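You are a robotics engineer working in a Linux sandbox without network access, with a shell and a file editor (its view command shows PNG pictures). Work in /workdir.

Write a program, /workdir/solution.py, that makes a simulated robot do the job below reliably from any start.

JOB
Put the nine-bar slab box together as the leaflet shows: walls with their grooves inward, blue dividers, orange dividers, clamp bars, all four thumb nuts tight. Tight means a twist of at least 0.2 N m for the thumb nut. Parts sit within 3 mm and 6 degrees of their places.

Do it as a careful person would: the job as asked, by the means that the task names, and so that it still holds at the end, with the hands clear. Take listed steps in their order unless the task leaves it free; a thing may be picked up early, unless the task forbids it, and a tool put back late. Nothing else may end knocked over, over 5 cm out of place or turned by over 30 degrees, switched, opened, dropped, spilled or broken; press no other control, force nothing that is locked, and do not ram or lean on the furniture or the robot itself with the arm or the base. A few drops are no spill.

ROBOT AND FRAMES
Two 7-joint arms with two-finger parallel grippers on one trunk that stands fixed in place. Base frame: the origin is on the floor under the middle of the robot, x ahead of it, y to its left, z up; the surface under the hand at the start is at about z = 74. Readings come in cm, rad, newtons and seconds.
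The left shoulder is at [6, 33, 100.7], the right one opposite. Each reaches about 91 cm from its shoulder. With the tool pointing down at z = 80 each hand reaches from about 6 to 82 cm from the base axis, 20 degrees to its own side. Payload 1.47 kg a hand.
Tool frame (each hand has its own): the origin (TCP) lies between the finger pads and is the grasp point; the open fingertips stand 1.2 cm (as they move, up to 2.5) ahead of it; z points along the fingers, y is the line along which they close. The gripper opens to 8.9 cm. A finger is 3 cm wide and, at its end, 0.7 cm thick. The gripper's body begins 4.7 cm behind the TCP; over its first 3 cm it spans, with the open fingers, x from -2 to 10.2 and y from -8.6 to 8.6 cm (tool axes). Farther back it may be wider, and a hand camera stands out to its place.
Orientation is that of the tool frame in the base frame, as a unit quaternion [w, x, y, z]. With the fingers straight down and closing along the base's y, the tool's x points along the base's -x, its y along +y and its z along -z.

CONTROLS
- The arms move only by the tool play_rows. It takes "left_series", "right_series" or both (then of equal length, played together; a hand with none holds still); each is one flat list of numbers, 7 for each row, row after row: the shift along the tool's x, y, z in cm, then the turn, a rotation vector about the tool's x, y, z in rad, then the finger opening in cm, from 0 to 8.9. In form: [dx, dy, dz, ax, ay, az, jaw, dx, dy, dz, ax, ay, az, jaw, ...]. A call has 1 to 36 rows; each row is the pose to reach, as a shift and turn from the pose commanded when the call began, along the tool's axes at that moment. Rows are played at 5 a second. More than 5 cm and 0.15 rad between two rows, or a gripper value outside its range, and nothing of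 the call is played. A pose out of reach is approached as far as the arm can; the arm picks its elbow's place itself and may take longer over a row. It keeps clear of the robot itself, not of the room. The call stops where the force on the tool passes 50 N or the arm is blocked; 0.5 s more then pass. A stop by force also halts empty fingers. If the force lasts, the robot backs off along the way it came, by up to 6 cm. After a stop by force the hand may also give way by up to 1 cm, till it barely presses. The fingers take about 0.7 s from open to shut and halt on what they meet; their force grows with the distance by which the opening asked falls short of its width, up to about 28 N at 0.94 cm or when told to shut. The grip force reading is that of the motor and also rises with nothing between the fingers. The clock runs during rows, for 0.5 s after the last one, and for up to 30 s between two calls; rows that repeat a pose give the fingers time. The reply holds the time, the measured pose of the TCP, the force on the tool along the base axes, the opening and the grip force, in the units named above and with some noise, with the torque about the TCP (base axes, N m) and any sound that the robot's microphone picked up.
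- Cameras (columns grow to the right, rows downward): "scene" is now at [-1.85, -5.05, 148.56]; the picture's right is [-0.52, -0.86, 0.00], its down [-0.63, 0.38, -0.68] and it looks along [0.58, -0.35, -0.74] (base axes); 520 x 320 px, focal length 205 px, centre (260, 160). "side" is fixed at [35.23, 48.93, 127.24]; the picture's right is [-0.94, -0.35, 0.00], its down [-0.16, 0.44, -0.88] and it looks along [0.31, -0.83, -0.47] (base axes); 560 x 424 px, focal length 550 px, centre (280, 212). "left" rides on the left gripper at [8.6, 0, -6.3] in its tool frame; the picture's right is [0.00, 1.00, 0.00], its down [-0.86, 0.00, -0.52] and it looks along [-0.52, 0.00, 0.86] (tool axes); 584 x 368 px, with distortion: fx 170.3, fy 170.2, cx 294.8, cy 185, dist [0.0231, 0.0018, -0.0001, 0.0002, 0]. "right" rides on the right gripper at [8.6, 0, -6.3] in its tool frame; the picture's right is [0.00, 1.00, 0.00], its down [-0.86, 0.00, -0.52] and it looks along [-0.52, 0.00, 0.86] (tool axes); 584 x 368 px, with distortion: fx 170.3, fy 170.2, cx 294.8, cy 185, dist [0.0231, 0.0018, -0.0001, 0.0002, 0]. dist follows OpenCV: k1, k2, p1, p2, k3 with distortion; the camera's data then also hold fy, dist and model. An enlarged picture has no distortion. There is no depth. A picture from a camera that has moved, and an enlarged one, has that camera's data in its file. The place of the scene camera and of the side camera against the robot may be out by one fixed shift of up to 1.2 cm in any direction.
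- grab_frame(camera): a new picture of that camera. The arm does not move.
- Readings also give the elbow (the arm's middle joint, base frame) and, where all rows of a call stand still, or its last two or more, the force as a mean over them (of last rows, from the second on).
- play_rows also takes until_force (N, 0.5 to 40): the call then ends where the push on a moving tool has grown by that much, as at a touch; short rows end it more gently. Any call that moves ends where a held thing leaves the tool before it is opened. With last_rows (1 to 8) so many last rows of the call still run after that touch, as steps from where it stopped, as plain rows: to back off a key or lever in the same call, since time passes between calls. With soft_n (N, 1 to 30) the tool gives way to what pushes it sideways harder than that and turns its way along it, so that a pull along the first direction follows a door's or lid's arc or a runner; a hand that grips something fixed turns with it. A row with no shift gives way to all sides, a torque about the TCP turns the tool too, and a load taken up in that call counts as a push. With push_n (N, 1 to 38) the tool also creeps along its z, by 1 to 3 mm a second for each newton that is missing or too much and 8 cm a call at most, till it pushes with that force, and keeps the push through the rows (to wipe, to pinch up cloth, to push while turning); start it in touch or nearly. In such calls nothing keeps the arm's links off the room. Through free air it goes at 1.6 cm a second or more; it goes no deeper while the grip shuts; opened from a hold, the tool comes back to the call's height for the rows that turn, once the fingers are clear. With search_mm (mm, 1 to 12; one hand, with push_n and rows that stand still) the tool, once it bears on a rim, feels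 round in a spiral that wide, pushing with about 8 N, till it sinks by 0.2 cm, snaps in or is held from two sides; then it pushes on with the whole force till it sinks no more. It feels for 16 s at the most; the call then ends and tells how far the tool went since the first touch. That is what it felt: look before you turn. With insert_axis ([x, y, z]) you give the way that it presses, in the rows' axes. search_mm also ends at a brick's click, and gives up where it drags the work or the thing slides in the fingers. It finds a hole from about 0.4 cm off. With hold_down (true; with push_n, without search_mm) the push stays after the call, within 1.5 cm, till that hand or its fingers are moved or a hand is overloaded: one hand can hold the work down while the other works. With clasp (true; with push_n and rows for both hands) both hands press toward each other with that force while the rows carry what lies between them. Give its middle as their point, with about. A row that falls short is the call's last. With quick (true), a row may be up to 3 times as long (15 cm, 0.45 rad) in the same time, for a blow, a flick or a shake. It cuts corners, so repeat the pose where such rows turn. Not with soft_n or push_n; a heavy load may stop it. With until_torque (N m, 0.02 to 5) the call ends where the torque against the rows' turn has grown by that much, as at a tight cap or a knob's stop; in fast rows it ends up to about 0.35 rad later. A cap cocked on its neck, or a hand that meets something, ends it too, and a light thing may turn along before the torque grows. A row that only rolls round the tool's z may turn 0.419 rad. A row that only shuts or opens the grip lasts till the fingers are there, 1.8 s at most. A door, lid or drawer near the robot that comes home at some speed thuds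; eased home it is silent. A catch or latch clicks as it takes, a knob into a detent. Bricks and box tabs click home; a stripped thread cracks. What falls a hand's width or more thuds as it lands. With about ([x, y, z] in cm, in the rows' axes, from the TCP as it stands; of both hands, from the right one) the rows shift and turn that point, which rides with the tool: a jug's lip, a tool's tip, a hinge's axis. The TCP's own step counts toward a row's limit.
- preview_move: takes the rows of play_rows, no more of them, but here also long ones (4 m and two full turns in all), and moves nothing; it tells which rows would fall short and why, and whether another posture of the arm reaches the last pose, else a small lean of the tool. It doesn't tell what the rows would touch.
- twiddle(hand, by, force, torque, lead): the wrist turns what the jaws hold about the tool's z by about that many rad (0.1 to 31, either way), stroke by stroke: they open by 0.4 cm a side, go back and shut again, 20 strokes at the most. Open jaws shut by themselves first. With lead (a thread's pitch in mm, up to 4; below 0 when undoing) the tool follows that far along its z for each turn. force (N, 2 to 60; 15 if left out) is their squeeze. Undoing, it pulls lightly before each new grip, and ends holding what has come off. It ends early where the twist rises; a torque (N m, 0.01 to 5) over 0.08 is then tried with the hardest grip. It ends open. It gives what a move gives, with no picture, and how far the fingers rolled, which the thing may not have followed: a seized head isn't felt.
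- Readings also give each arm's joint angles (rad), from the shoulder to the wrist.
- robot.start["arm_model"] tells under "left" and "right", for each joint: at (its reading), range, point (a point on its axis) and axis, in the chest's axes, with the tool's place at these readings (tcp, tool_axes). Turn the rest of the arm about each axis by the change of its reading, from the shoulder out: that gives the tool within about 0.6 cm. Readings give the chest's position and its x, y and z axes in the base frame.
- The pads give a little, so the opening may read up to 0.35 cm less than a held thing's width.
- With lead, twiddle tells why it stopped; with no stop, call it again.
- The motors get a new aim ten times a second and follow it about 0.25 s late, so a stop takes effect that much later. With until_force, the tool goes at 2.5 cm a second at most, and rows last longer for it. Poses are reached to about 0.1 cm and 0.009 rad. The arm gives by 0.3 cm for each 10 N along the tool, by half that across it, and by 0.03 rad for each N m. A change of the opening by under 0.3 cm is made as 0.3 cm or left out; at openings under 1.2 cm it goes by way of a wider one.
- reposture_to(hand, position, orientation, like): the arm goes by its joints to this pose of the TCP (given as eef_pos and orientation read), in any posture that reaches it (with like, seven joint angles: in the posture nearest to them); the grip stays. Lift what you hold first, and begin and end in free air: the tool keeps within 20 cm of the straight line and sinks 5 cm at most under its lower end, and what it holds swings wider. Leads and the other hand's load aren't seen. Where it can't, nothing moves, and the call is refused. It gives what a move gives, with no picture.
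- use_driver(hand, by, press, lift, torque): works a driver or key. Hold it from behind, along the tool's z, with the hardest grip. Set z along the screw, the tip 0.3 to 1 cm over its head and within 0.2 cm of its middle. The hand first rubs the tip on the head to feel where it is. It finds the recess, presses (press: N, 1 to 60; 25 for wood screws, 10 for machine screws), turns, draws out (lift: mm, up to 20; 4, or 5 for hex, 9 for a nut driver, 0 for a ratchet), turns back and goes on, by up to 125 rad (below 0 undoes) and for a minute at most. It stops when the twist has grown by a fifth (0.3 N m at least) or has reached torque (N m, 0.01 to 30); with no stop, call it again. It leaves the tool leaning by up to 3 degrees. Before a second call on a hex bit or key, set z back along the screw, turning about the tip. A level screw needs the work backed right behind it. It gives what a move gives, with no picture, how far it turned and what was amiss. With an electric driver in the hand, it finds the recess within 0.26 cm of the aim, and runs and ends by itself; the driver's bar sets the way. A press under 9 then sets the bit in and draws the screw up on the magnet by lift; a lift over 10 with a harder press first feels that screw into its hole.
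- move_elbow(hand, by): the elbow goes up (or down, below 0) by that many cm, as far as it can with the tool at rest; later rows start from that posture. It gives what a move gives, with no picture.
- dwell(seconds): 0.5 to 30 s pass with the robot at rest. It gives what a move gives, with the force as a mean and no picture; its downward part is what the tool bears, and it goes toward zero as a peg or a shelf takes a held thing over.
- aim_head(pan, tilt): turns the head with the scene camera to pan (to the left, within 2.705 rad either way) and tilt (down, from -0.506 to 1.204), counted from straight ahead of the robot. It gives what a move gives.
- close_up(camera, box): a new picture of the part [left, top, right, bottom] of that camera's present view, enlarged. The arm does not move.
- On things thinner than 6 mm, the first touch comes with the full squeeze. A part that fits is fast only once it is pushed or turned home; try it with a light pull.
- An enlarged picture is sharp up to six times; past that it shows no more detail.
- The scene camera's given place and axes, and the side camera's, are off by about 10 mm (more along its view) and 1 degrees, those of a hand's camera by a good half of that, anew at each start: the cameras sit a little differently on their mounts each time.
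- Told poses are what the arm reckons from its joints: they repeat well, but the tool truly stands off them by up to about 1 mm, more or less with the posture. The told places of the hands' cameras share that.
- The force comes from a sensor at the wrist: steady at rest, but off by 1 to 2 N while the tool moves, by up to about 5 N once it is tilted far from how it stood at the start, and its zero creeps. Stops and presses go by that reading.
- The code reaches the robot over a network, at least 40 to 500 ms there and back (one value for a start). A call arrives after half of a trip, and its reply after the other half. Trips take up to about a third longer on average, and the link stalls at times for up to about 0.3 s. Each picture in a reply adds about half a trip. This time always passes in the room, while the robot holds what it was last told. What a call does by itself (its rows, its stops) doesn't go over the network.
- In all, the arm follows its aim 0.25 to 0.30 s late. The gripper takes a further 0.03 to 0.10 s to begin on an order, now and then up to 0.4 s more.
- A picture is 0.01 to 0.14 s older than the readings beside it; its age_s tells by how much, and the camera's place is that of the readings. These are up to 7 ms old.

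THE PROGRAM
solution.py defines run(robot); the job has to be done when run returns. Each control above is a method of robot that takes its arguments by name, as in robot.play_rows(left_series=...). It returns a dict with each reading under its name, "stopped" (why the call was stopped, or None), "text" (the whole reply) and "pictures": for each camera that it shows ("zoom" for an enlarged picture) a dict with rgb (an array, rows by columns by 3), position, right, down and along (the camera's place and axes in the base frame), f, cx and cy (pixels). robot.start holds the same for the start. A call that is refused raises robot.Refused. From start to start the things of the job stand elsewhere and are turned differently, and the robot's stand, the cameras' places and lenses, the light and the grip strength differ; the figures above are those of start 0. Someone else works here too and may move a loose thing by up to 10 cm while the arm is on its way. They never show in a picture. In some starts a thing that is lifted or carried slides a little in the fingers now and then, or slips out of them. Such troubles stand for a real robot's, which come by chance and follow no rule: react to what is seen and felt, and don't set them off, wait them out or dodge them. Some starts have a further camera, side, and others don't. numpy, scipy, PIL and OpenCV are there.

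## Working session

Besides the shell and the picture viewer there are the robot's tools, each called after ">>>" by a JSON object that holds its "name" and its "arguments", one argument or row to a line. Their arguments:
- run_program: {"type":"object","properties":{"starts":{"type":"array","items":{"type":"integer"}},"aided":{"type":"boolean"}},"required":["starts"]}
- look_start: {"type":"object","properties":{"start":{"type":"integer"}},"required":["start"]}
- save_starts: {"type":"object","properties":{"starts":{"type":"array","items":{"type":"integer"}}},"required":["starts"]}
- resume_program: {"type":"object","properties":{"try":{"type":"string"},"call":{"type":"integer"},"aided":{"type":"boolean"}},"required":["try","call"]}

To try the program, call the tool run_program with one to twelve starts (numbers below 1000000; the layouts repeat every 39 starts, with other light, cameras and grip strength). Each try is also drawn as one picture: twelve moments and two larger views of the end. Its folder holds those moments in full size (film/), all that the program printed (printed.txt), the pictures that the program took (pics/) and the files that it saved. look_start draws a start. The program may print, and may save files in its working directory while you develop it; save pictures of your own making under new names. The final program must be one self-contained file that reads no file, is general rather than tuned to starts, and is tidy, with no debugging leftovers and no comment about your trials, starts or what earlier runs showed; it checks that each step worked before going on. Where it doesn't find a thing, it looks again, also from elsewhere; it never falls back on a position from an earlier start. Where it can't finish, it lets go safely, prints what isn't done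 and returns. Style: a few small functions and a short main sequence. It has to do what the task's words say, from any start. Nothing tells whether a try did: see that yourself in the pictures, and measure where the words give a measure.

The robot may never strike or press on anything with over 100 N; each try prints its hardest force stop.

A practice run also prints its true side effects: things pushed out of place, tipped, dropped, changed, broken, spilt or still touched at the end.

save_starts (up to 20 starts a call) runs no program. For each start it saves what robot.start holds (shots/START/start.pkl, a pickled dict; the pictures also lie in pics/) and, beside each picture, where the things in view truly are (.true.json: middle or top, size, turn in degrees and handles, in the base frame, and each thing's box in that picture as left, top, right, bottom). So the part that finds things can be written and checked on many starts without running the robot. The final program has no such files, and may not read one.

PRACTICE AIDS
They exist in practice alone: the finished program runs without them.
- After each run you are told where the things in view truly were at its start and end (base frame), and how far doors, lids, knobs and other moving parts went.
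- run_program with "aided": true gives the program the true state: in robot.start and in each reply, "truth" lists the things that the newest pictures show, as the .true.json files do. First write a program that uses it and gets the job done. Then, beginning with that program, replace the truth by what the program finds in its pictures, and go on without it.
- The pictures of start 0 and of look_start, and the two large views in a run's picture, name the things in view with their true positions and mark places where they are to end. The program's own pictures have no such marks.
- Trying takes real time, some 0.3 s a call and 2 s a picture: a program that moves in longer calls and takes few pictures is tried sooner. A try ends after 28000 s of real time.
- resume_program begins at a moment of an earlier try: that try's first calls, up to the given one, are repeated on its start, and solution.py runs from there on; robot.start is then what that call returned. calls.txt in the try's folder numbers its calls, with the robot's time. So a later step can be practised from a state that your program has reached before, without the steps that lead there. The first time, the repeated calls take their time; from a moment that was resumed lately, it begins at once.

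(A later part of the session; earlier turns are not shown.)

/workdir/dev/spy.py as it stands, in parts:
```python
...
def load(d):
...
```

>>> {"name": "run_program", "arguments": {
  "starts": [70,71,72,73,74,75,76,77,80,95,103,104],
  "aided": true
}}

```text
start 70: the program ran to its end; ended at 1366 s after 800 calls; force stops 0; side effects: none; picture: runs/037_start70/film.png
truly, at the start (base frame, cm): slab box base middle [67.3, -26.0, 78.1], turned -89.0 degrees; long wall middle [68.9, -11.7, 77.1], turned 0.0 degrees; long wall middle [68.9, -45.1, 77.1], turned -180.0 degrees; short wall middle [68.9, -7.4, 77.1], turned 0.0 degrees; short wall middle [68.9, -49.4, 77.1], turned -180.0 degrees; blue divider middle [68.9, -3.4, 77.1], turned 0.0 degrees; blue divider middle [68.9, -53.4, 77.1], turned -180.0 degrees; orange divider middle [68.9, 0.1, 77.1], turned 0.0 degrees; orange divider middle [68.9, -56.9, 77.1], turned -180.0 degrees; clamp bar middle [43.5, -42.7, 74.5], turned -108.0 degrees; clamp bar middle [38.8, -23.7, 74.5], turned -180.0 degrees; thumb nut middle [86.2, 0.1, 74.6], turned 49.0 degrees; thumb nut middle [49.6, -8.2, 74.6], turned 9.0 degrees; thumb nut middle [72.5, -68.0, 74.6], turned -145.0 degrees; thumb nut middle [53.3, -49.4, 74.6], turned -13.0 degrees; green soap strip middle [54.9, 40.3, 74.7], turned -1.0 degrees
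truly, at the end (base frame, cm): slab box base middle [63.8, -26.2, 78.1], turned -89.0 degrees; long wall middle [71.6, -26.0, 77.7], turned -89.0 degrees; long wall middle [56.0, -26.4, 77.7], turned 91.0 degrees; short wall middle [63.6, -16.3, 77.7], turned 1.0 degrees; short wall middle [64.1, -36.1, 77.7], turned -179.0 degrees; blue divider middle [66.3, -26.1, 77.7], turned 91.0 degrees; blue divider middle [61.5, -26.2, 77.7], turned -89.0 degrees; orange divider middle [64.0, -29.3, 77.7], turned 1.0 degrees; orange divider middle [63.8, -23.1, 77.7], turned -179.0 degrees; clamp bar middle [55.4, -26.4, 80.7], turned -89.0 degrees; clamp bar middle [72.4, -26.0, 80.7], turned -89.0 degrees; thumb nut middle [57.7, -2.3, 74.6], turned 32.0 degrees; thumb nut middle [72.0, -15.4, 81.8], turned -14.0 degrees; thumb nut middle [55.0, -15.8, 81.8], turned 8.0 degrees; green soap strip middle [54.9, 40.3, 74.7], turned -1.0 degrees; yellow soap strip middle [54.9, 35.9, 74.7], turned 0.0 degrees
Stopped: it found no way there; nothing moved. Not fitted: thumb nut

start 71: the program ran to its end; ended at 1614 s after 1006 calls; force stops 0; side effects: none; picture: runs/037_start71/film.png
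truly, at the start (base frame, cm): slab box base middle [70.6, -27.3, 78.1], turned -89.0 degrees; long wall middle [68.9, -11.7, 77.1], turned 0.0 degrees; long wall middle [68.9, -45.1, 77.1], turned -180.0 degrees; short wall middle [68.9, -7.4, 77.1], turned 0.0 degrees; short wall middle [68.9, -49.4, 77.1], turned -180.0 degrees; blue divider middle [68.9, -3.4, 77.1], turned 0.0 degrees; blue divider middle [68.9, -53.4, 77.1], turned -180.0 degrees; orange divider middle [68.9, 0.1, 77.1], turned 0.0 degrees; orange divider middle [68.9, -56.9, 77.1], turned -180.0 degrees; clamp bar middle [54.8, -32.2, 74.5], turned -88.0 degrees; clamp bar middle [59.7, 4.3, 74.5], turned 172.0 degrees; thumb nut middle [40.9, -19.7, 74.6], turned 130.0 degrees; thumb nut middle [47.6, -25.6, 74.6], turned 106.0 degrees; thumb nut middle [54.0, -47.4, 74.6], turned 136.0 degrees; thumb nut middle [48.3, -52.9, 74.6], turned -92.0 degrees; green soap strip middle [54.9, 40.3, 74.7], turned -1.0 degrees
truly, at the end (base frame, cm): slab box base middle [70.4, -27.2, 78.1], turned -90.0 degrees; long wall middle [78.2, -27.2, 77.7], turned -90.0 degrees; long wall middle [62.5, -27.2, 77.7], turned 90.0 degrees; short wall middle [70.5, -17.3, 77.7], turned 0.0 degrees; short wall middle [70.4, -37.1, 77.7], turned 180.0 degrees; blue divider middle [72.9, -27.2, 77.7], turned 90.0 degrees; blue divider middle [68.0, -27.2, 77.7], turned -90.0 degrees; orange divider middle [70.4, -30.3, 77.7], turned 0.0 degrees; orange divider middle [70.4, -24.0, 77.7], turned 180.0 degrees; clamp bar middle [62.0, -27.2, 80.7], turned 90.0 degrees; clamp bar middle [78.8, -27.3, 80.7], turned -90.0 degrees; thumb nut middle [78.8, -37.9, 81.8], turned 97.0 degrees; thumb nut middle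 [61.8, -37.8, 81.8], turned 7.0 degrees; thumb nut middle [78.9, -16.7, 81.8], turned 158.0 degrees; thumb nut middle [61.9, -16.6, 81.8], turned -58.0 degrees; green soap strip middle [54.9, 40.3, 74.7], turned -1.0 degrees

start 72: the program ran to its end; ended at 1822 s after 1138 calls; force stops 0; side effects: none; picture: runs/037_start72/film.png
truly, at the start (base frame, cm): slab box base middle [70.9, -29.5, 78.1], turned -94.0 degrees; long wall middle [68.9, -11.7, 77.1], turned 0.0 degrees; long wall middle [68.9, -45.1, 77.1], turned -180.0 degrees; short wall middle [68.9, -7.4, 77.1], turned 0.0 degrees; short wall middle [68.9, -49.4, 77.1], turned -180.0 degrees; blue divider middle [68.9, -3.4, 77.1], turned 0.0 degrees; blue divider middle [68.9, -53.4, 77.1], turned -180.0 degrees; orange divider middle [68.9, 0.1, 77.1], turned 0.0 degrees; orange divider middle [68.9, -56.9, 77.1], turned -180.0 degrees; clamp bar middle [56.6, -27.6, 74.5], turned -87.0 degrees; clamp bar middle [44.7, -16.3, 74.5], turned 84.0 degrees; thumb nut middle [43.3, -41.4, 74.6], turned 168.0 degrees; thumb nut middle [53.0, -2.7, 74.6], turned -141.0 degrees; thumb nut middle [52.1, -42.6, 74.6], turned 11.0 degrees; thumb nut middle [49.2, -57.5, 74.6], turned 82.0 degrees; green soap strip middle [54.9, 9.8, 74.7], turned 0.0 degrees
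truly, at the end (base frame, cm): slab box base middle [70.4, -29.3, 78.1], turned -95.0 degrees; long wall middle [78.2, -30.2, 77.7], turned -95.0 degrees; long wall middle [62.6, -28.7, 77.7], turned 85.0 degrees; short wall middle [71.4, -19.5, 77.7], turned -5.0 degrees; short wall middle [69.5, -39.2, 77.7], turned 175.0 degrees; blue divider middle [72.8, -29.7, 77.7], turned 85.0 degrees; blue divider middle [68.0, -29.2, 77.7], turned -95.0 degrees; orange divider middle [70.1, -32.6, 77.7], turned -5.0 degrees; orange divider middle [70.7, -26.3, 77.7], turned 175.0 degrees; clamp bar middle [78.9, -30.3, 80.7], turned -95.0 degrees; clamp bar middle [62.0, -28.6, 80.7], turned 85.0 degrees; thumb nut middle [60.9, -39.1, 81.8], turned -179.0 degrees; thumb nut middle [62.9, -18.0, 81.8], turned -168.0 degrees; thumb nut middle [77.8, -40.7, 81.8], turned 90.0 degrees; thumb nut middle [79.9, -19.6, 81.8], turned 105.0 degrees; green soap strip middle [54.9, 40.3, 74.7], turned -1.0 degrees

start 73: the program ran to its end; ended at 1389 s after 868 calls; force stops 0; side effects: none; picture: runs/037_start73/film.png
truly, at the start (base frame, cm): slab box base middle [70.8, -27.5, 78.1], turned -89.0 degrees; long wall middle [68.9, -11.7, 77.1], turned 0.0 degrees; long wall middle [68.9, -45.1, 77.1], turned -180.0 degrees; short wall middle [68.9, -7.4, 77.1], turned 0.0 degrees; short wall middle [68.9, -49.4, 77.1], turned -180.0 degrees; blue divider middle [68.9, -3.4, 77.1], turned 0.0 degrees; blue divider middle [68.9, -53.4, 77.1], turned -180.0 degrees; orange divider middle [68.9, 0.1, 77.1], turned 0.0 degrees; orange divider middle [68.9, -56.9, 77.1], turned -180.0 degrees; clamp bar middle [56.4, -27.9, 74.5], turned -91.0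 degrees; clamp bar middle [42.2, -18.9, 74.5], turned 37.0 degrees; thumb nut middle [51.0, -4.2, 74.6], turned 143.0 degrees; thumb nut middle [57.4, -7.3, 74.6], turned 158.0 degrees; thumb nut middle [52.7, -51.1, 74.6], turned -11.0 degrees; thumb nut middle [47.9, -35.0, 74.6], turned 177.0 degrees; green soap strip middle [54.9, 9.8, 74.7], turned 0.0 degrees
truly, at the end (base frame, cm): slab box base middle [70.7, -27.8, 78.1], turned -89.0 degrees; long wall middle [78.6, -27.6, 77.7], turned -89.0 degrees; long wall middle [62.9, -27.9, 77.7], turned 91.0 degrees; short wall middle [70.5, -17.8, 77.7], turned 1.0 degrees; short wall middle [70.8, -37.7, 77.7], turned -179.0 degrees; blue divider middle [73.0, -27.7, 77.7], turned 91.0 degrees; blue divider middle [68.2, -27.8, 77.7], turned -89.0 degrees; orange divider middle [70.7, -30.9, 77.7], turned 1.0 degrees; orange divider middle [70.6, -24.6, 77.7], turned -179.0 degrees; clamp bar middle [62.3, -27.9, 80.7], turned -89.0 degrees; clamp bar middle [79.1, -27.7, 80.7], turned 91.0 degrees; thumb nut middle [79.1, -17.0, 81.8], turned 118.0 degrees; thumb nut middle [62.1, -17.3, 81.8], turned 139.0 degrees; thumb nut middle [79.4, -38.2, 81.8], turned -2.0 degrees; thumb nut middle [62.4, -38.5, 81.8], turned 62.0 degrees; green soap strip middle [54.9, 40.3, 74.7], turned -1.0 degrees

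start 74: the program ran to its end; ended at 1528 s after 984 calls; force stops 0; side effects: none; picture: runs/037_start74/film.png
truly, at the start (base frame, cm): slab box base middle [71.4, -28.4, 78.1], turned -90.0 degrees; long wall middle [68.9, -11.7, 77.1], turned 0.0 degrees; long wall middle [68.9, -45.1, 77.1], turned -180.0 degrees; short wall middle [68.9, -7.4, 77.1], turned 0.0 degrees; short wall middle [68.9, -49.4, 77.1], turned -180.0 degrees; blue divider middle [68.9, -3.4, 77.1], turned 0.0 degrees; blue divider middle [68.9, -53.4, 77.1], turned -180.0 degrees; orange divider middle [68.9, 0.1, 77.1], turned 0.0 degrees; orange divider middle [68.9, -56.9, 77.1], turned -180.0 degrees; clamp bar middle [45.6, -18.9, 74.5], turned 165.0 degrees; clamp bar middle [46.9, -38.1, 74.5], turned 115.0 degrees; thumb nut middle [50.3, -2.2, 74.6], turned -72.0 degrees; thumb nut middle [44.1, 1.9, 74.6], turned -132.0 degrees; thumb nut middle [73.7, -65.5, 74.6], turned -11.0 degrees; thumb nut middle [57.8, -39.5, 74.6], turned -31.0 degrees; green soap strip middle [54.9, 9.8, 74.7], turned 0.0 degrees
truly, at the end (base frame, cm): slab box base middle [71.8, -28.5, 78.1], turned -90.0 degrees; long wall middle [79.6, -28.5, 77.7], turned -90.0 degrees; long wall middle [63.9, -28.5, 77.7], turned 90.0 degrees; short wall middle [71.8, -18.6, 77.7], turned 0.0 degrees; short wall middle [71.8, -38.4, 77.7], turned 180.0 degrees; blue divider middle [74.2, -28.5, 77.7], turned 90.0 degrees; blue divider middle [69.4, -28.5, 77.7], turned -90.0 degrees; orange divider middle [71.8, -31.7, 77.7], turned 0.0 degrees; orange divider middle [71.8, -25.4, 77.7], turned 180.0 degrees; clamp bar middle [63.3, -28.4, 80.7], turned -90.0 degrees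; clamp bar middle [80.4, -28.5, 80.7], turned -90.0 degrees; thumb nut middle [80.2, -39.1, 81.8], turned -112.0 degrees; thumb nut middle [63.3, -17.9, 81.8], turned -175.0 degrees; thumb nut middle [63.2, -39.1, 81.8], turned -8.0 degrees; thumb nut middle [80.3, -17.9, 81.8], turned -8.0 degrees; green soap strip middle [54.9, 40.3, 74.7], turned -1.0 degrees

start 75: the program ran to its end; ended at 1485 s after 859 calls; force stops 0; side effects: none; picture: runs/037_start75/film.png
truly, at the start (base frame, cm): slab box base middle [68.6, -28.3, 78.1], turned -93.0 degrees; long wall middle [68.9, -11.7, 77.1], turned 0.0 degrees; long wall middle [68.9, -45.1, 77.1], turned -180.0 degrees; short wall middle [68.9, -7.4, 77.1], turned 0.0 degrees; short wall middle [68.9, -49.4, 77.1], turned -180.0 degrees; blue divider middle [68.9, -3.4, 77.1], turned 0.0 degrees; blue divider middle [68.9, -53.4, 77.1], turned -180.0 degrees; orange divider middle [68.9, 0.1, 77.1], turned 0.0 degrees; orange divider middle [68.9, -56.9, 77.1], turned -180.0 degrees; clamp bar middle [41.0, -45.6, 74.5], turned -138.0 degrees; clamp bar middle [43.0, -12.4, 74.5], turned -139.0 degrees; thumb nut middle [45.7, -27.5, 74.6], turned -71.0 degrees; thumb nut middle [52.6, 1.6, 74.6], turned 144.0 degrees; thumb nut middle [74.4, -63.3, 74.6], turned -147.0 degrees; thumb nut middle [62.9, -64.1, 74.6], turned 146.0 degrees; green soap strip middle [54.9, 40.3, 74.7], turned -1.0 degrees
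truly, at the end (base frame, cm): slab box base middle [68.6, -28.2, 78.1], turned -93.0 degrees; long wall middle [76.4, -28.6, 77.7], turned -93.0 degrees; long wall middle [60.8, -27.7, 77.7], turned 87.0 degrees; short wall middle [69.2, -18.3, 77.7], turned -3.0 degrees; short wall middle [68.1, -38.1, 77.7], turned 177.0 degrees; blue divider middle [71.1, -28.3, 77.7], turned 87.0 degrees; blue divider middle [66.2, -28.0, 77.7], turned -93.0 degrees; orange divider middle [68.5, -31.3, 77.7], turned -3.0 degrees; orange divider middle [68.8, -25.0, 77.7], turned 177.0 degrees; clamp bar middle [60.2, -27.7, 80.7], turned -93.0 degrees; clamp bar middle [77.2, -28.6, 80.7], turned -93.0 degrees; thumb nut middle [76.5, -39.2, 81.8], turned -161.0 degrees; thumb nut middle [60.7, -17.1, 81.8], turned 116.0 degrees; thumb nut middle [59.5, -38.3, 81.8], turned -119.0 degrees; thumb nut middle [77.7, -18.0, 81.8], turned 174.0 degrees; green soap strip middle [54.9, 40.3, 74.7], turned -1.0 degrees

start 76: the program ran to its end; ended at 1343 s after 869 calls; force stops 0; side effects: none; picture: runs/037_start76/film.png
truly, at the start (base frame, cm): slab box base middle [71.1, -34.6, 78.1], turned -89.0 degrees; long wall middle [68.9, -16.7, 77.1], turned 0.0 degrees; long wall middle [68.9, -50.1, 77.1], turned -180.0 degrees; short wall middle [68.9, -12.4, 77.1], turned 0.0 degrees; short wall middle [68.9, -54.4, 77.1], turned -180.0 degrees; blue divider middle [68.9, -8.4, 77.1], turned 0.0 degrees; blue divider middle [68.9, -58.4, 77.1], turned -180.0 degrees; orange divider middle [68.9, -4.9, 77.1], turned 0.0 degrees; orange divider middle [68.9, -61.9, 77.1], turned -180.0 degrees; clamp bar middle [57.4, -33.4, 74.5], turned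 -90.0 degrees; clamp bar middle [42.9, -20.7, 74.5], turned 17.0 degrees; thumb nut middle [56.4, -4.4, 74.6], turned 82.0 degrees; thumb nut middle [73.3, 1.2, 74.6], turned 31.0 degrees; thumb nut middle [58.9, -69.8, 74.6], turned 20.0 degrees; thumb nut middle [42.8, -30.4, 74.6], turned 76.0 degrees; green soap strip middle [54.9, 4.8, 74.7], turned 0.0 degrees
truly, at the end (base frame, cm): slab box base middle [70.9, -34.8, 78.1], turned -89.0 degrees; long wall middle [63.0, -35.0, 77.7], turned 91.0 degrees; long wall middle [78.7, -34.7, 77.7], turned -89.0 degrees; short wall middle [70.8, -24.9, 77.7], turned 1.0 degrees; short wall middle [71.1, -44.7, 77.7], turned -179.0 degrees; blue divider middle [68.5, -34.9, 77.7], turned -89.0 degrees; blue divider middle [73.3, -34.8, 77.7], turned 91.0 degrees; orange divider middle [70.9, -31.7, 77.7], turned 1.0 degrees; orange divider middle [71.0, -37.9, 77.7], turned -179.0 degrees; clamp bar middle [62.5, -35.0, 80.7], turned -89.0 degrees; clamp bar middle [79.5, -34.7, 80.7], turned -89.0 degrees; thumb nut middle [79.2, -24.0, 81.8], turned 43.0 degrees; thumb nut middle [62.6, -45.5, 81.8], turned -72.0 degrees; thumb nut middle [62.2, -24.3, 81.8], turned 59.0 degrees; thumb nut middle [79.6, -45.2, 81.8], turned 55.0 degrees; green soap strip middle [54.9, 35.3, 74.7], turned -1.0 degrees

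start 77: the program ran to its end; ended at 1522 s after 976 calls; force stops 0; side effects: none; picture: runs/037_start77/film.png
truly, at the start (base frame, cm): slab box base middle [71.4, -28.4, 78.1], turned -90.0 degrees; long wall middle [68.9, -11.7, 77.1], turned 0.0 degrees; long wall middle [68.9, -45.1, 77.1], turned -180.0 degrees; short wall middle [68.9, -7.4, 77.1], turned 0.0 degrees; short wall middle [68.9, -49.4, 77.1], turned -180.0 degrees; blue divider middle [68.9, -3.4, 77.1], turned 0.0 degrees; blue divider middle [68.9, -53.4, 77.1], turned -180.0 degrees; orange divider middle [68.9, 0.1, 77.1], turned 0.0 degrees; orange divider middle [68.9, -56.9, 77.1], turned -180.0 degrees; clamp bar middle [55.7, -18.1, 74.5], turned -88.0 degrees; clamp bar middle [44.2, -49.0, 74.5], turned -94.0 degrees; thumb nut middle [52.9, 4.0, 74.6], turned -78.0 degrees; thumb nut middle [43.4, -16.9, 74.6], turned 115.0 degrees; thumb nut middle [41.0, -28.5, 74.6], turned -126.0 degrees; thumb nut middle [52.5, -35.9, 74.6], turned -176.0 degrees; green soap strip middle [54.9, 9.8, 74.7], turned 0.0 degrees
truly, at the end (base frame, cm): slab box base middle [71.9, -28.3, 78.1], turned -90.0 degrees; long wall middle [79.8, -28.3, 77.7], turned -90.0 degrees; long wall middle [64.1, -28.3, 77.7], turned 90.0 degrees; short wall middle [72.0, -18.4, 77.7], turned 0.0 degrees; short wall middle [72.0, -38.2, 77.7], turned -180.0 degrees; blue divider middle [74.4, -28.3, 77.7], turned 90.0 degrees; blue divider middle [69.6, -28.3, 77.7], turned -90.0 degrees; orange divider middle [72.0, -31.5, 77.7], turned 0.0 degrees; orange divider middle [71.9, -25.2, 77.7], turned -180.0 degrees; clamp bar middle [63.4, -28.2, 80.7], turned 90.0 degrees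; clamp bar middle [80.5, -28.3, 80.7], turned 90.0 degrees; thumb nut middle [80.4, -38.9, 81.8], turned -132.0 degrees; thumb nut middle [63.4, -17.7, 81.8], turned 91.0 degrees; thumb nut middle [63.4, -38.9, 81.8], turned -148.0 degrees; thumb nut middle [80.4, -17.7, 81.8], turned -172.0 degrees; green soap strip middle [54.9, 40.3, 74.7], turned -1.0 degrees

start 80: the program ran to its end; ended at 1217 s after 830 calls; force stops 0; side effects: none; picture: runs/037_start80/film.png
truly, at the start (base frame, cm): slab box base middle [71.5, -37.0, 78.1], turned -91.0 degrees; long wall middle [68.9, -21.7, 77.1], turned 0.0 degrees; long wall middle [68.9, -55.1, 77.1], turned -180.0 degrees; short wall middle [68.9, -17.4, 77.1], turned 0.0 degrees; short wall middle [68.9, -59.4, 77.1], turned -180.0 degrees; blue divider middle [68.9, -13.4, 77.1], turned 0.0 degrees; blue divider middle [68.9, -63.4, 77.1], turned -180.0 degrees; orange divider middle [68.9, -9.9, 77.1], turned 0.0 degrees; orange divider middle [68.9, -66.9, 77.1], turned -180.0 degrees; clamp bar middle [46.7, -43.7, 74.5], turned 1.0 degrees; clamp bar middle [46.3, -28.0, 74.5], turned -125.0 degrees; thumb nut middle [43.1, -50.3, 74.6], turned 174.0 degrees; thumb nut middle [47.4, -8.9, 74.6], turned -155.0 degrees; thumb nut middle [50.4, -52.2, 74.6], turned -152.0 degrees; thumb nut middle [54.9, -60.3, 74.6], turned -128.0 degrees; green soap strip middle [54.9, -0.2, 74.7], turned 0.0 degrees
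truly, at the end (base frame, cm): slab box base middle [71.0, -36.9, 78.1], turned -92.0 degrees; long wall middle [63.2, -36.6, 77.7], turned 88.0 degrees; long wall middle [78.8, -37.2, 77.7], turned -92.0 degrees; short wall middle [71.4, -26.9, 77.7], turned -2.0 degrees; short wall middle [70.8, -46.8, 77.7], turned 178.0 degrees; blue divider middle [68.6, -36.8, 77.7], turned -92.0 degrees; blue divider middle [73.4, -37.0, 77.7], turned 88.0 degrees; orange divider middle [71.1, -33.7, 77.7], turned -2.0 degrees; orange divider middle [70.9, -40.0, 77.7], turned 178.0 degrees; clamp bar middle [79.6, -37.2, 80.7], turned -92.0 degrees; clamp bar middle [62.6, -36.7, 80.7], turned 88.0 degrees; thumb nut middle [79.2, -47.7, 81.8], turned 177.0 degrees; thumb nut middle [79.8, -26.5, 81.8], turned 162.0 degrees; thumb nut middle [62.2, -47.2, 81.8], turned -61.0 degrees; thumb nut middle [62.8, -26.0, 81.8], turned -93.0 degrees; green soap strip middle [54.9, 30.3, 74.7], turned -1.0 degrees

start 95: the program ran to its end; ended at 1610 s after 864 calls; force stops 0; side effects: none; picture: runs/037_start95/film.png
truly, at the start (base frame, cm): slab box base middle [69.7, -37.4, 78.1], turned -90.0 degrees; long wall middle [68.9, -21.7, 77.1], turned 0.0 degrees; long wall middle [68.9, -55.1, 77.1], turned -180.0 degrees; short wall middle [68.9, -17.4, 77.1], turned 0.0 degrees; short wall middle [68.9, -59.4, 77.1], turned -180.0 degrees; blue divider middle [68.9, -13.4, 77.1], turned 0.0 degrees; blue divider middle [68.9, -63.4, 77.1], turned -180.0 degrees; orange divider middle [68.9, -9.9, 77.1], turned 0.0 degrees; orange divider middle [68.9, -66.9, 77.1], turned -180.0 degrees; clamp bar middle [54.6, -42.9, 74.5], turned -91.0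 degrees; clamp bar middle [44.8, -20.2, 74.5], turned -28.0 degrees; thumb nut middle [50.1, -10.2, 74.6], turned 52.0 degrees; thumb nut middle [42.5, -49.0, 74.6], turned -31.0 degrees; thumb nut middle [46.7, -44.0, 74.6], turned -81.0 degrees; thumb nut middle [53.4, -62.2, 74.6], turned -137.0 degrees; green soap strip middle [54.9, -0.2, 74.7], turned 0.0 degrees
truly, at the end (base frame, cm): slab box base middle [69.7, -37.3, 78.1], turned -91.0 degrees; long wall middle [61.8, -37.3, 77.7], turned 89.0 degrees; long wall middle [77.5, -37.4, 77.7], turned -91.0 degrees; short wall middle [69.9, -27.4, 77.7], turned 0.0 degrees; short wall middle [69.7, -47.3, 77.7], turned 179.0 degrees; blue divider middle [67.3, -37.3, 77.7], turned -91.0 degrees; blue divider middle [72.2, -37.3, 77.7], turned 89.0 degrees; orange divider middle [69.8, -34.2, 77.7], turned 0.0 degrees; orange divider middle [69.7, -40.5, 77.7], turned 180.0 degrees; clamp bar middle [61.3, -37.3, 80.7], turned -91.0 degrees; clamp bar middle [78.3, -37.4, 80.7], turned -91.0 degrees; thumb nut middle [61.3, -26.6, 81.8], turned 6.0 degrees; thumb nut middle [78.1, -48.0, 81.8], turned -28.0 degrees; thumb nut middle [61.1, -47.8, 81.8], turned -15.0 degrees; thumb nut middle [78.3, -26.8, 81.8], turned -117.0 degrees; green soap strip middle [54.9, 30.3, 74.7], turned -1.0 degrees

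start 103: the program ran to its end; ended at 1344 s after 927 calls; force stops 0; side effects: none; picture: runs/037_start103/film.png
truly, at the start (base frame, cm): slab box base middle [75.9, -34.9, 78.1], turned -94.0 degrees; long wall middle [73.9, -16.7, 77.1], turned 0.0 degrees; long wall middle [73.9, -50.1, 77.1], turned -180.0 degrees; short wall middle [73.9, -12.4, 77.1], turned 0.0 degrees; short wall middle [73.9, -54.4, 77.1], turned -180.0 degrees; blue divider middle [73.9, -8.4, 77.1], turned 0.0 degrees; blue divider middle [73.9, -58.4, 77.1], turned -180.0 degrees; orange divider middle [73.9, -4.9, 77.1], turned 0.0 degrees; orange divider middle [73.9, -61.9, 77.1], turned -180.0 degrees; clamp bar middle [61.7, -36.2, 74.5], turned -86.0 degrees; clamp bar middle [56.6, -38.3, 74.5], turned -93.0 degrees; thumb nut middle [59.0, -12.3, 74.6], turned -64.0 degrees; thumb nut middle [50.6, -11.4, 74.6], turned 87.0 degrees; thumb nut middle [47.5, -28.0, 74.6], turned 126.0 degrees; thumb nut middle [51.9, -39.2, 74.6], turned 92.0 degrees; green soap strip middle [59.9, 4.8, 74.7], turned 0.0 degrees
truly, at the end (base frame, cm): slab box base middle [76.0, -35.2, 78.1], turned -94.0 degrees; long wall middle [68.1, -34.6, 77.7], turned 86.0 degrees; long wall middle [83.8, -35.7, 77.7], turned -94.0 degrees; short wall middle [76.7, -25.3, 77.7], turned -4.0 degrees; short wall middle [75.3, -45.1, 77.7], turned 176.0 degrees; blue divider middle [73.6, -35.0, 77.7], turned 86.0 degrees; blue divider middle [78.4, -35.3, 77.7], turned -94.0 degrees; orange divider middle [76.1, -32.0, 77.7], turned -4.0 degrees; orange divider middle [75.8, -38.3, 77.7], turned 176.0 degrees; clamp bar middle [84.5, -35.7, 80.7], turned 86.0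 degrees; clamp bar middle [67.6, -34.6, 80.7], turned 86.0 degrees; thumb nut middle [83.7, -46.3, 81.8], turned -106.0 degrees; thumb nut middle [68.2, -24.0, 81.8], turned 59.0 degrees; thumb nut middle [66.7, -45.1, 81.8], turned 9.0 degrees; thumb nut middle [85.2, -25.2, 81.8], turned 88.0 degrees; green soap strip middle [59.9, 35.3, 74.7], turned -1.0 degrees

start 104: the program ran to its end; ended at 1598 s after 1027 calls; force stops 0; side effects: none; picture: runs/037_start104/film.png
truly, at the start (base frame, cm): slab box base middle [70.8, -27.7, 78.1], turned -90.0 degrees; long wall middle [68.9, -11.7, 77.1], turned 0.0 degrees; long wall middle [68.9, -45.1, 77.1], turned -180.0 degrees; short wall middle [68.9, -7.4, 77.1], turned 0.0 degrees; short wall middle [68.9, -49.4, 77.1], turned -180.0 degrees; blue divider middle [68.9, -3.4, 77.1], turned 0.0 degrees; blue divider middle [68.9, -53.4, 77.1], turned -180.0 degrees; orange divider middle [68.9, 0.1, 77.1], turned 0.0 degrees; orange divider middle [68.9, -56.9, 77.1], turned -180.0 degrees; clamp bar middle [44.3, -48.9, 74.5], turned 14.0 degrees; clamp bar middle [46.8, -31.7, 74.5], turned -154.0 degrees; thumb nut middle [51.5, -9.7, 74.6], turned -11.0 degrees; thumb nut middle [48.8, -19.7, 74.6], turned -175.0 degrees; thumb nut middle [62.4, -68.3, 74.6], turned 160.0 degrees; thumb nut middle [84.7, -57.0, 74.6], turned 77.0 degrees; green soap strip middle [54.9, 9.8, 74.7], turned 0.0 degrees
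truly, at the end (base frame, cm): slab box base middle [71.2, -27.7, 78.1], turned -89.0 degrees; long wall middle [79.0, -27.4, 77.7], turned -89.0 degrees; long wall middle [63.4, -27.8, 77.7], turned 91.0 degrees; short wall middle [71.1, -17.7, 77.7], turned 1.0 degrees; short wall middle [71.5, -37.5, 77.7], turned -179.0 degrees; blue divider middle [73.7, -27.6, 77.7], turned 91.0 degrees; blue divider middle [68.9, -27.7, 77.7], turned -89.0 degrees; orange divider middle [71.3, -30.8, 77.7], turned 1.0 degrees; orange divider middle [71.2, -24.5, 77.7], turned -179.0 degrees; clamp bar middle [79.8, -27.5, 80.7], turned 91.0 degrees; clamp bar middle [62.8, -27.8, 80.7], turned -89.0 degrees; thumb nut middle [62.5, -17.2, 81.8], turned 18.0 degrees; thumb nut middle [62.9, -38.4, 81.8], turned 104.0 degrees; thumb nut middle [79.5, -16.9, 81.8], turned -164.0 degrees; thumb nut middle [79.9, -38.1, 81.8], turned 91.0 degrees; green soap strip middle [54.9, 40.3, 74.7], turned -1.0 degrees
```

```bash
cd /workdir/dev; n=$(wc -l < ../runs/037_start70/log.txt); W=260 ./lg 037_start70 $((n-36)); for s in 70 71 72 73 74 75 76 77 80 95 103 104; do echo "== $s: $(grep -c 'left the tool' ../runs/037_start$s/log.txt) slips; $(grep -o '#search \|#turn_over\|#turn_upright\|#drag_clear\|ease_in -> False\|start_nut -> False\|press_home -> False\|REFUSED\|box_stayed -> False\|#grasp raised\|thud' ../runs/037_start$s/log.txt | sort | uniq -c | tr -s ' ' | tr '\n' ';')"; done
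```

```text
#attempt thumb nut@[86.2 0 74.6 -178.9] [-10.6 8.5 7.2 0 0 0]
772 repos p=[74.71,-17.21,90.09] a=-18.4,12.0,0.8 F=[0.2,0.0,-0.3] T=[-0.02,0.04,-0.03] g=0.0
773 repos p=[77.2,2.24,90.76] a=15.4,23.7,1.8 F=[0.3,-0.1,-0.3] T=[-0.01,0.03,-0.01] g=0.0
774 dwell p=[77.21,2.2,90.78] a=15.4,23.7,1.8 F=[0.2,-0.2,-0.3] T=[0.0,0.03,-0.01] g=0.0
775 grab_frame
776 repos p=[80.27,-7.32,90.81] a=15.7,22.6,1.8 F=[-0.1,0.1,0.2] T=[-0.05,0.01,-0.03] g=0.0
777 dwell p=[80.26,-7.29,90.75] a=15.7,22.5,1.7 F=[0.1,0.2,-0.2] T=[-0.05,0.02,-0.04] g=0.0
778 grab_frame
 #fit thumb nut n=1 v=2 q=0.88 at [86.28 0.1 74.6 -178.96] moved [-0.07 -0.08 0 -0.01 0 0] true [86.2, 0.1, 74.6] 49.0 0 err [0.08 0 0]
#grasp thumb nut@[86.3 0.1 74.6 -179.] [85.13 -0.23 76.6 16.04 -51.57 -180]
779 repos p=[85.19,-0.23,89.57] a=16.0,51.4,0.1 F=[-0.2,-0.1,-0.6] T=[-0.01,-0.06,-0.01] g=0.0
780 play_ p=[85.18,-0.23,89.54] a=16.2,51.4,-0.0 F=[0.1,0.2,-0.4] T=[-0.04,-0.02,-0.03] g=4.0
781 play_ p=[85.16,-0.25,82.67] a=16.2,51.4,-0.0 F=[0.3,0.2,-0.2] T=[-0.05,0.03,-0.02] g=4.0
782 play_ p=[85.15,-0.28,76.69] a=16.2,51.5,-0.0 F=[0.1,0.4,0.3] T=[-0.07,-0.02,-0.04] g=4.0
 #lower -> 0.09 [85.13 -0.23 76.6 16.04 -51.57 -180]
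783 play_ p=[85.17,-0.28,76.74] a=16.3,51.6,-0.1 F=[-0.5,-0.4,2.6] T=[-0.07,-0.06,-0.01] g=2.6
784 play_ p=[85.11,-0.27,89.46] a=16.2,51.4,-0.0 F=[0.1,-0.1,-0.7] T=[-0.03,0.0,0.0] g=2.6
#set_down thumb nut@[86.3 0.1 74.6 -179.] right
785 play_ p=[85.11,-0.25,89.44] a=16.2,51.4,-0.0 F=[0.1,0.5,-1.0] T=[-0.06,-0.04,-0.06] g=2.6
786 repos p=[74.28,-3.33,89.49] a=22.6,25.8,0.2 F=[0.5,-0.1,-1.3] T=[-0.04,0.03,-0.02] g=2.6
787 repos p=[68.74,-4.69,89.41] a=23.8,12.6,-0.1 F=[0.4,0.6,-0.4] T=[-0.09,0.08,-0.03] g=2.6
788 repos p=[63.36,-6.2,89.51] a=25.0,0.2,0.1 F=[0.4,0.4,-0.7] T=[-0.06,0.07,-0.02] g=2.6
789 repos p=[59.14,-3.54,89.42] a=0.6,25.5,-0.3 F=[0.4,0.5,-0.6] T=[-0.1,0.05,-0.05] g=2.6
790 repos p=[57.05,-2.33,89.41] a=-1.4,38.5,-0.2 F=[0.3,0.3,-0.7] T=[-0.06,0.02,-0.05] g=2.6
REFUSED reposture_to it found no way there; nothing moved {'hand': 'right', 'position': [55.0, -1.0, 89.5], 'like': [-1.969492553229407, -0.40725348682024975, 2.3940493640842586, 2.3885559083073886, -0.5027980460523125, -0.5499236259222156, 0.5895706648576828]
#set_down raised Refused it found no way there; nothing moved
#attempt raised Refused it found no way there; nothing moved
#add raised Refused it found no way there; nothing moved
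791 play_ p=[43.95,39.58,105.97] a=-0.0,0.1,0.1 F=[0.0,-0.6,-0.1] T=[0.07,0.04,0.0] g=8.88
792 play_ p=[43.95,39.58,105.97] a=-0.0,0.1,0.1 F=[0.0,-0.8,-0.2] T=[0.11,0.04,0.0] g=8.88
793 repos p=[43.95,39.58,105.97] a=-0.0,0.1,0.1 F=[0.1,-0.7,0.0] T=[0.08,0.05,0.0] g=8.88
794 play_ p=[57.09,-2.31,77.02] a=-1.7,38.6,0.2 F=[-0.1,0.0,-0.5] T=[-0.03,0.0,-0.01] g=2.6 stopped in row 27 (right hand): the force on the tool changed by as much as was asked; the commanded pose now
795 play_ p=[57.1,-2.29,77.04] a=-1.7,38.7,0.2 F=[0.2,0.0,-0.5] T=[-0.03,0.01,-0.01] g=4.0
796 play_ p=[57.09,-2.26,89.5] a=-1.5,38.6,0.2 F=[0.2,0.0,-0.7] T=[-0.03,-0.03,-0.02] g=4.0
797 repos p=[53.77,-11.65,93.59] a=-4.1,29.2,0.0 F=[0.6,-0.2,-0.6] T=[-0.01,0.06,-0.01] g=4.0
798 repos p=[50.53,-20.98,97.74] a=-7.0,19.4,0.3 F=[0.3,0.2,-0.3] T=[-0.05,0.04,-0.04] g=4.0
799 repos p=[44.01,-39.66,105.95] a=0.2,0.1,0.1 F=[0.4,0.8,-0.4] T=[-0.12,0.07,-0.03] g=4.0
== 70: 0 slips;  1 #drag_clear; 1 #grasp raised; 1 #search ; 1 REFUSED;
== 71: 1 slips;  1 #search ; 1 #turn_upright; 3 ease_in -> False;
== 72: 2 slips;  2 #search ; 1 #turn_over; 1 #turn_upright; 3 ease_in -> False; 3 start_nut -> False; 2 thud;
== 73: 0 slips;  1 #grasp raised; 1 #search ;
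== 74: 2 slips;  2 #search ; 1 #turn_upright; 2 thud;
== 75: 0 slips; 
== 76: 0 slips; 
== 77: 1 slips;  1 #search ; 3 ease_in -> False;
== 80: 0 slips; 
== 95: 0 slips; 
== 103: 0 slips;  1 #turn_upright;
== 104: 3 slips;  3 #search ; 2 ease_in -> False;
```

```bash
cd /workdir/dev; for s in 71 72 77 104 103; do echo "== $s"; W=200 ./ev 037_start$s | grep -B4 -A1 'ease_in -> False\|#turn_upright' | sed -E 's/moved \[[^]]*\]//; s/ T=\[[^]]*\]//; s/n=1( v=2)?//; s/; the commanded.*//' | cut -c1-190 | head -34; done
```

```text
== 71
118: #find_fallen long wall True at [68.47 -30.62 75.91 101.17 -0.71 -91.25] true [68.4, -30.7, 75.8] 101.0 90 err [0.07 0.08 0.11]
120:#attempt long wall@[68.5 -30.6 75.9 101.2] [0 7.8 3.1 0 0 0]
127: #fit long wall  q=0.89 at [68.47 -30.64 75.88 101.14]  true [68.4, -30.7, 75.8] 101.0 90 err [0.07 0.06 0.08]
128: #fit long wall  q=0.81 at [68.44 -30.44 76.1 101.17]  true [68.4, -30.7, 75.8] 101.0 90 err [0.04 0.26 0.3]
137:#turn_upright long wall@[68.5 -30.6 75.9 101.1]
196:#slide_box long wall@[62.9 -27.4 77.7 90.6] -6.93
--
277:#add short wall [9.9 0 3.1 -90 0 0]
278:#attempt short wall@[68.9 -7.3 77.1 0] [9.9 0 3.1 -90 0 0]
285: #fit short wall  q=0.82 at [68.94 -7.29 77.1 0.09]  true [68.9, -7.4, 77.1] 0.0 0 err [0.04 0.11 0]
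286: #fit short wall  q=0.60 at [68.3 -7.34 77.1 0.09]  true [68.9, -7.4, 77.1] 0.0 0 err [-0.6 0.06 0]
322: #ease_in -> False
344: #ease_in -> False
366: #ease_in -> False
367:#set_down short wall@[68.9 -7.3 77.1 0.1] right
== 72
121:#add long wall [0 7.8 3.1 0 0 0]
122:#attempt long wall@[68.7 -45. 77.1 -179.9] [0 7.8 3.1 0 0 0]
129: #fit long wall  q=0.71 at [68.79 -45.05 77.1 179.99]  true [68.9, -45.1, 77.1] -180.0 0 err [-0.11 0.05 0]
130: #fit long wall  q=0.53 at [68.04 -44.98 77.1 179.97]  true [68.9, -45.1, 77.1] -180.0 0 err [-0.86 0.12 0]
175: #ease_in -> False
197: #ease_in -> False
219: #ease_in -> False
220:#set_down long wall@[68.8 -45. 77.1 180] right
--
281: #find_fallen long wall True at [69.07 -32.53 75.64 126.18 -0.71 88.57] true [69.2, -32.6, 75.8] 126.0 90 err [-0.13 0.07 -0.16]
283:#attempt long wall@[69.1 -32.5 75.6 126.2] [0 7.8 3.1 0 0 0]
290: #fit long wall  q=0.92 at [69.1 -32.58 75.64 126.04]  true [69.2, -32.6, 75.8] 126.0 90 err [-0.1 0.02 -0.16]
291: #fit long wall  q=0.65 at [68.95 -32.34 75.6 126.09]  true [69.2, -32.6, 75.8] 126.0 90 err [-0.25 0.26 -0.2]
300:#turn_upright long wall@[69.1 -32.6 75.6 126.]
359:#slide_box long wall@[63.3 -28.8 77.7 84.4] -7.21
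== 77
332: #find_fallen short wall True at [69.68 -49.98 77.24 179.74 0.24 14.66] true [69.6, -49.4, 77.1] 180.0 0 err [0.08 -0.58 0.14]
334:#attempt short wall@[69.7 -50 77.2 179.7] [-9.9 0 3.1 90 0 0]
341: #fit short wall  q=0.77 at [69.66 -49.79 77.16 179.57]  true [69.6, -49.4, 77.1] 180.0 0 err [0.06 -0.39 0.06]
342: #fit short wall  q=0.63 at [69.97 -49.75 77.15 179.59]  true [69.6, -49.4, 77.1] 180.0 0 err [0.37 -0.35 0.05]
372: #ease_in -> False
394: #ease_in -> False
416: #ease_in -> False
417:#set_down short wall@[69.7 -49.8 77.2 179.6] right
== 104
114: #find_fallen long wall True at [68.76 -45.45 77.04 -179.47 -0.19 8.76] true [68.8, -45.1, 77.1] -180.0 0 err [-0.04 -0.35 -0.06]
116:#attempt long wall@[68.8 -45.4 77. -179.5] [0 7.8 3.1 0 0 0]
123: #fit long wall  q=0.72 at [68.77 -45.53 77. -179.79]  true [68.8, -45.1, 77.1] -180.0 0 err [-0.03 -0.43 -0.1]
124: #fit long wall  q=0.57 at [68.73 -45.03 77. -179.44]  true [68.8, -45.1, 77.1] -180.0 0 err [-0.07 0.07 -0.1]
154: #ease_in -> False
176: #ease_in -> False
177:137 play_ p=[63.03,-27.73,89.15] a=-89.6,0.0,0.3 F=[-0.6,-0.1,0.2] g=0.0 stopped in row 4 (right hand): the held thing left the tool
== 103
227:#add long wall [0 -7.8 3.1 180 0 0]
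228:#attempt long wall@[73.8 -50.2 77.1 -179.9] [0 -7.8 3.1 180 0 0]
235: #fit long wall  q=0.66 at [73.92 -50.13 77.1 -179.96]  true [73.9, -50.1, 77.1] -180.0 0 err [0.02 -0.03 0]
236: #fit long wall  q=0.50 at [73.5 -50.08 77.1 -179.86]  true [73.9, -50.1, 77.1] -180.0 0 err [-0.4 0.02 0]
245:#turn_upright long wall@[73.9 -50.1 77.1 -180]
304:#add short wall [9.9 0 3.1 -90 0 0]
```

```bash
cd /workdir/dev; cat t17.py; cat spy.py; python3 - <<'E'
import pickle
s=pickle.load(open('/workdir/runs/037_start70/replies.pkl','rb'))[2]
print(s['arm_model']['right']['range'])
E
```

```text
from t16 import *
def sim(A,goals):
    q=A.posture(goals[0]); A.aim=goals[0]; out=[]
    A.reply=dict(A.reply); A.reply['right_joint angles']=q
    def swing(g):
        q0=A.reading('joint angles'); r,res,lim,q1,e=stat(A,g)
        out.append((min(room(A,q)[0] for q in np.linspace(q0,q1,5)),-res,lim,q1[1],-abs(q1-q0).max(),e[0])); A.reply['right_joint angles']=q1; A.aim=g
    A.swing=swing
    for g in goals[1:]: A.travel(g)
    return np.r_[np.min(out,0),len(out)]
for x,y in product(range(34,66,9),range(-64,4,13)):
    nut=frame(x,y,74.6); b=N.bearing(nut)
    if not 31<N.radius(nut)<66: continue
    bf,af=(at_height(downward(x,y,75,b-QUARTER,l)@frame(z=-TIP),CRUISE) for l in(-.52,1.05))
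    look=frame(x,y,80,b)@downward(0,0,0,0,.15)@frame(-3,-5,-13)
    G=[downward(x,y,CRUISE,b),bf,af,bf,af,look]
    print(x,y,N.reaches(look),sim(N,G))
"""dev only: wraps the robot, logs every call and keeps the replies for replay"""
import numpy as np, pickle, time, sys, traceback
from scipy.spatial.transform import Rotation
np.set_printoptions(precision=2,suppress=True,linewidth=220)
import warnings; warnings.filterwarnings('ignore','Gimbal')
class Spy:
    def __init__(s,robot):
        s.robot=robot; s.start=robot.start; s.Refused=robot.Refused; s.f=open('log.txt','w'); s.rec=open('replies.pkl','wb'); s.n=0; s.t0=time.time(); s.truth=robot.start.get('truth',[]); s.keep('start',{},robot.start)
    def keep(s,name,kw,r):
        r=dict(r); r['pictures']={k:{a:b for a,b in p.items() if a!='rgb'} for k,p in r.get('pictures',{}).items()}
        pickle.dump((name,kw,r),s.rec); s.rec.flush()
    def say(s,*a): print(*a,file=s.f,flush=True)
    def __getattr__(s,name):
        def call(**kw):
            try: r=getattr(s.robot,name)(**kw)
            except s.Refused as e: s.say('REFUSED',name,e,{k:v for k,v in kw.items() if 'series' not in k}); s.keep(name,kw,{'refused':str(e)}); raise
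            s.n+=1; s.keep(name,kw,r); s.truth=r.get('truth',s.truth); s.say(line(s.n,name,kw,r),'rt=%d'%(time.time()-s.t0)); return r
        return call
def line(n,name,kw,r):
    h='left' if 'left_series' in kw or kw.get('hand')=='left' else 'right'
    if h+'_eef_pos' not in r: return f'{n} {name}'
    a=Rotation.from_quat(r[h+'_orientation'],scalar_first=True).as_euler('ZYX',degrees=True)
    extra=[x[:110] for x in r['text'].split('\n') if not x.startswith(('left_','right_','chest','head','clock','right joints','left joints','stops so','hardest','truth'))]
    return f"{n} {name[:5]} t={r['clock']} p={r[h+'_eef_pos']} a={a[0]:.1f},{-a[1]:.1f},{a[2]%360-180:.1f} F={r[h+'_ft_force']} T={r[h+'_ft_torque']} g={r[h+'_finger_gap']} ".replace(', ',',')+' | '.join(extra)
def load(d):
    import glob,cv2
    out=[]
    with open(f'/workdir/runs/{d}/replies.pkl','rb') as f:
        while True:
            try: out.append(pickle.load(f))
            except (EOFError,pickle.UnpicklingError): break
    fs=iter(sorted([f for f in glob.glob(f'/workdir/runs/{d}/pics/*.png') if '/000_' not in f],key=lambda f:int(f.split('/')[-1].split('_')[0])))
    for name,kw,r in out[1:]:
        for p in r.get('pictures',{}).values(): p['file']=next(fs)
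    return out
[[-3.05433, 3.05433], [-2.02458, 2.05949], [-3.05433, 3.05433], [-0.05236, 3.15905], [-3.05433, 3.05433], [-1.65806, 3.10669], [-3.05433, 3.05433]]
```

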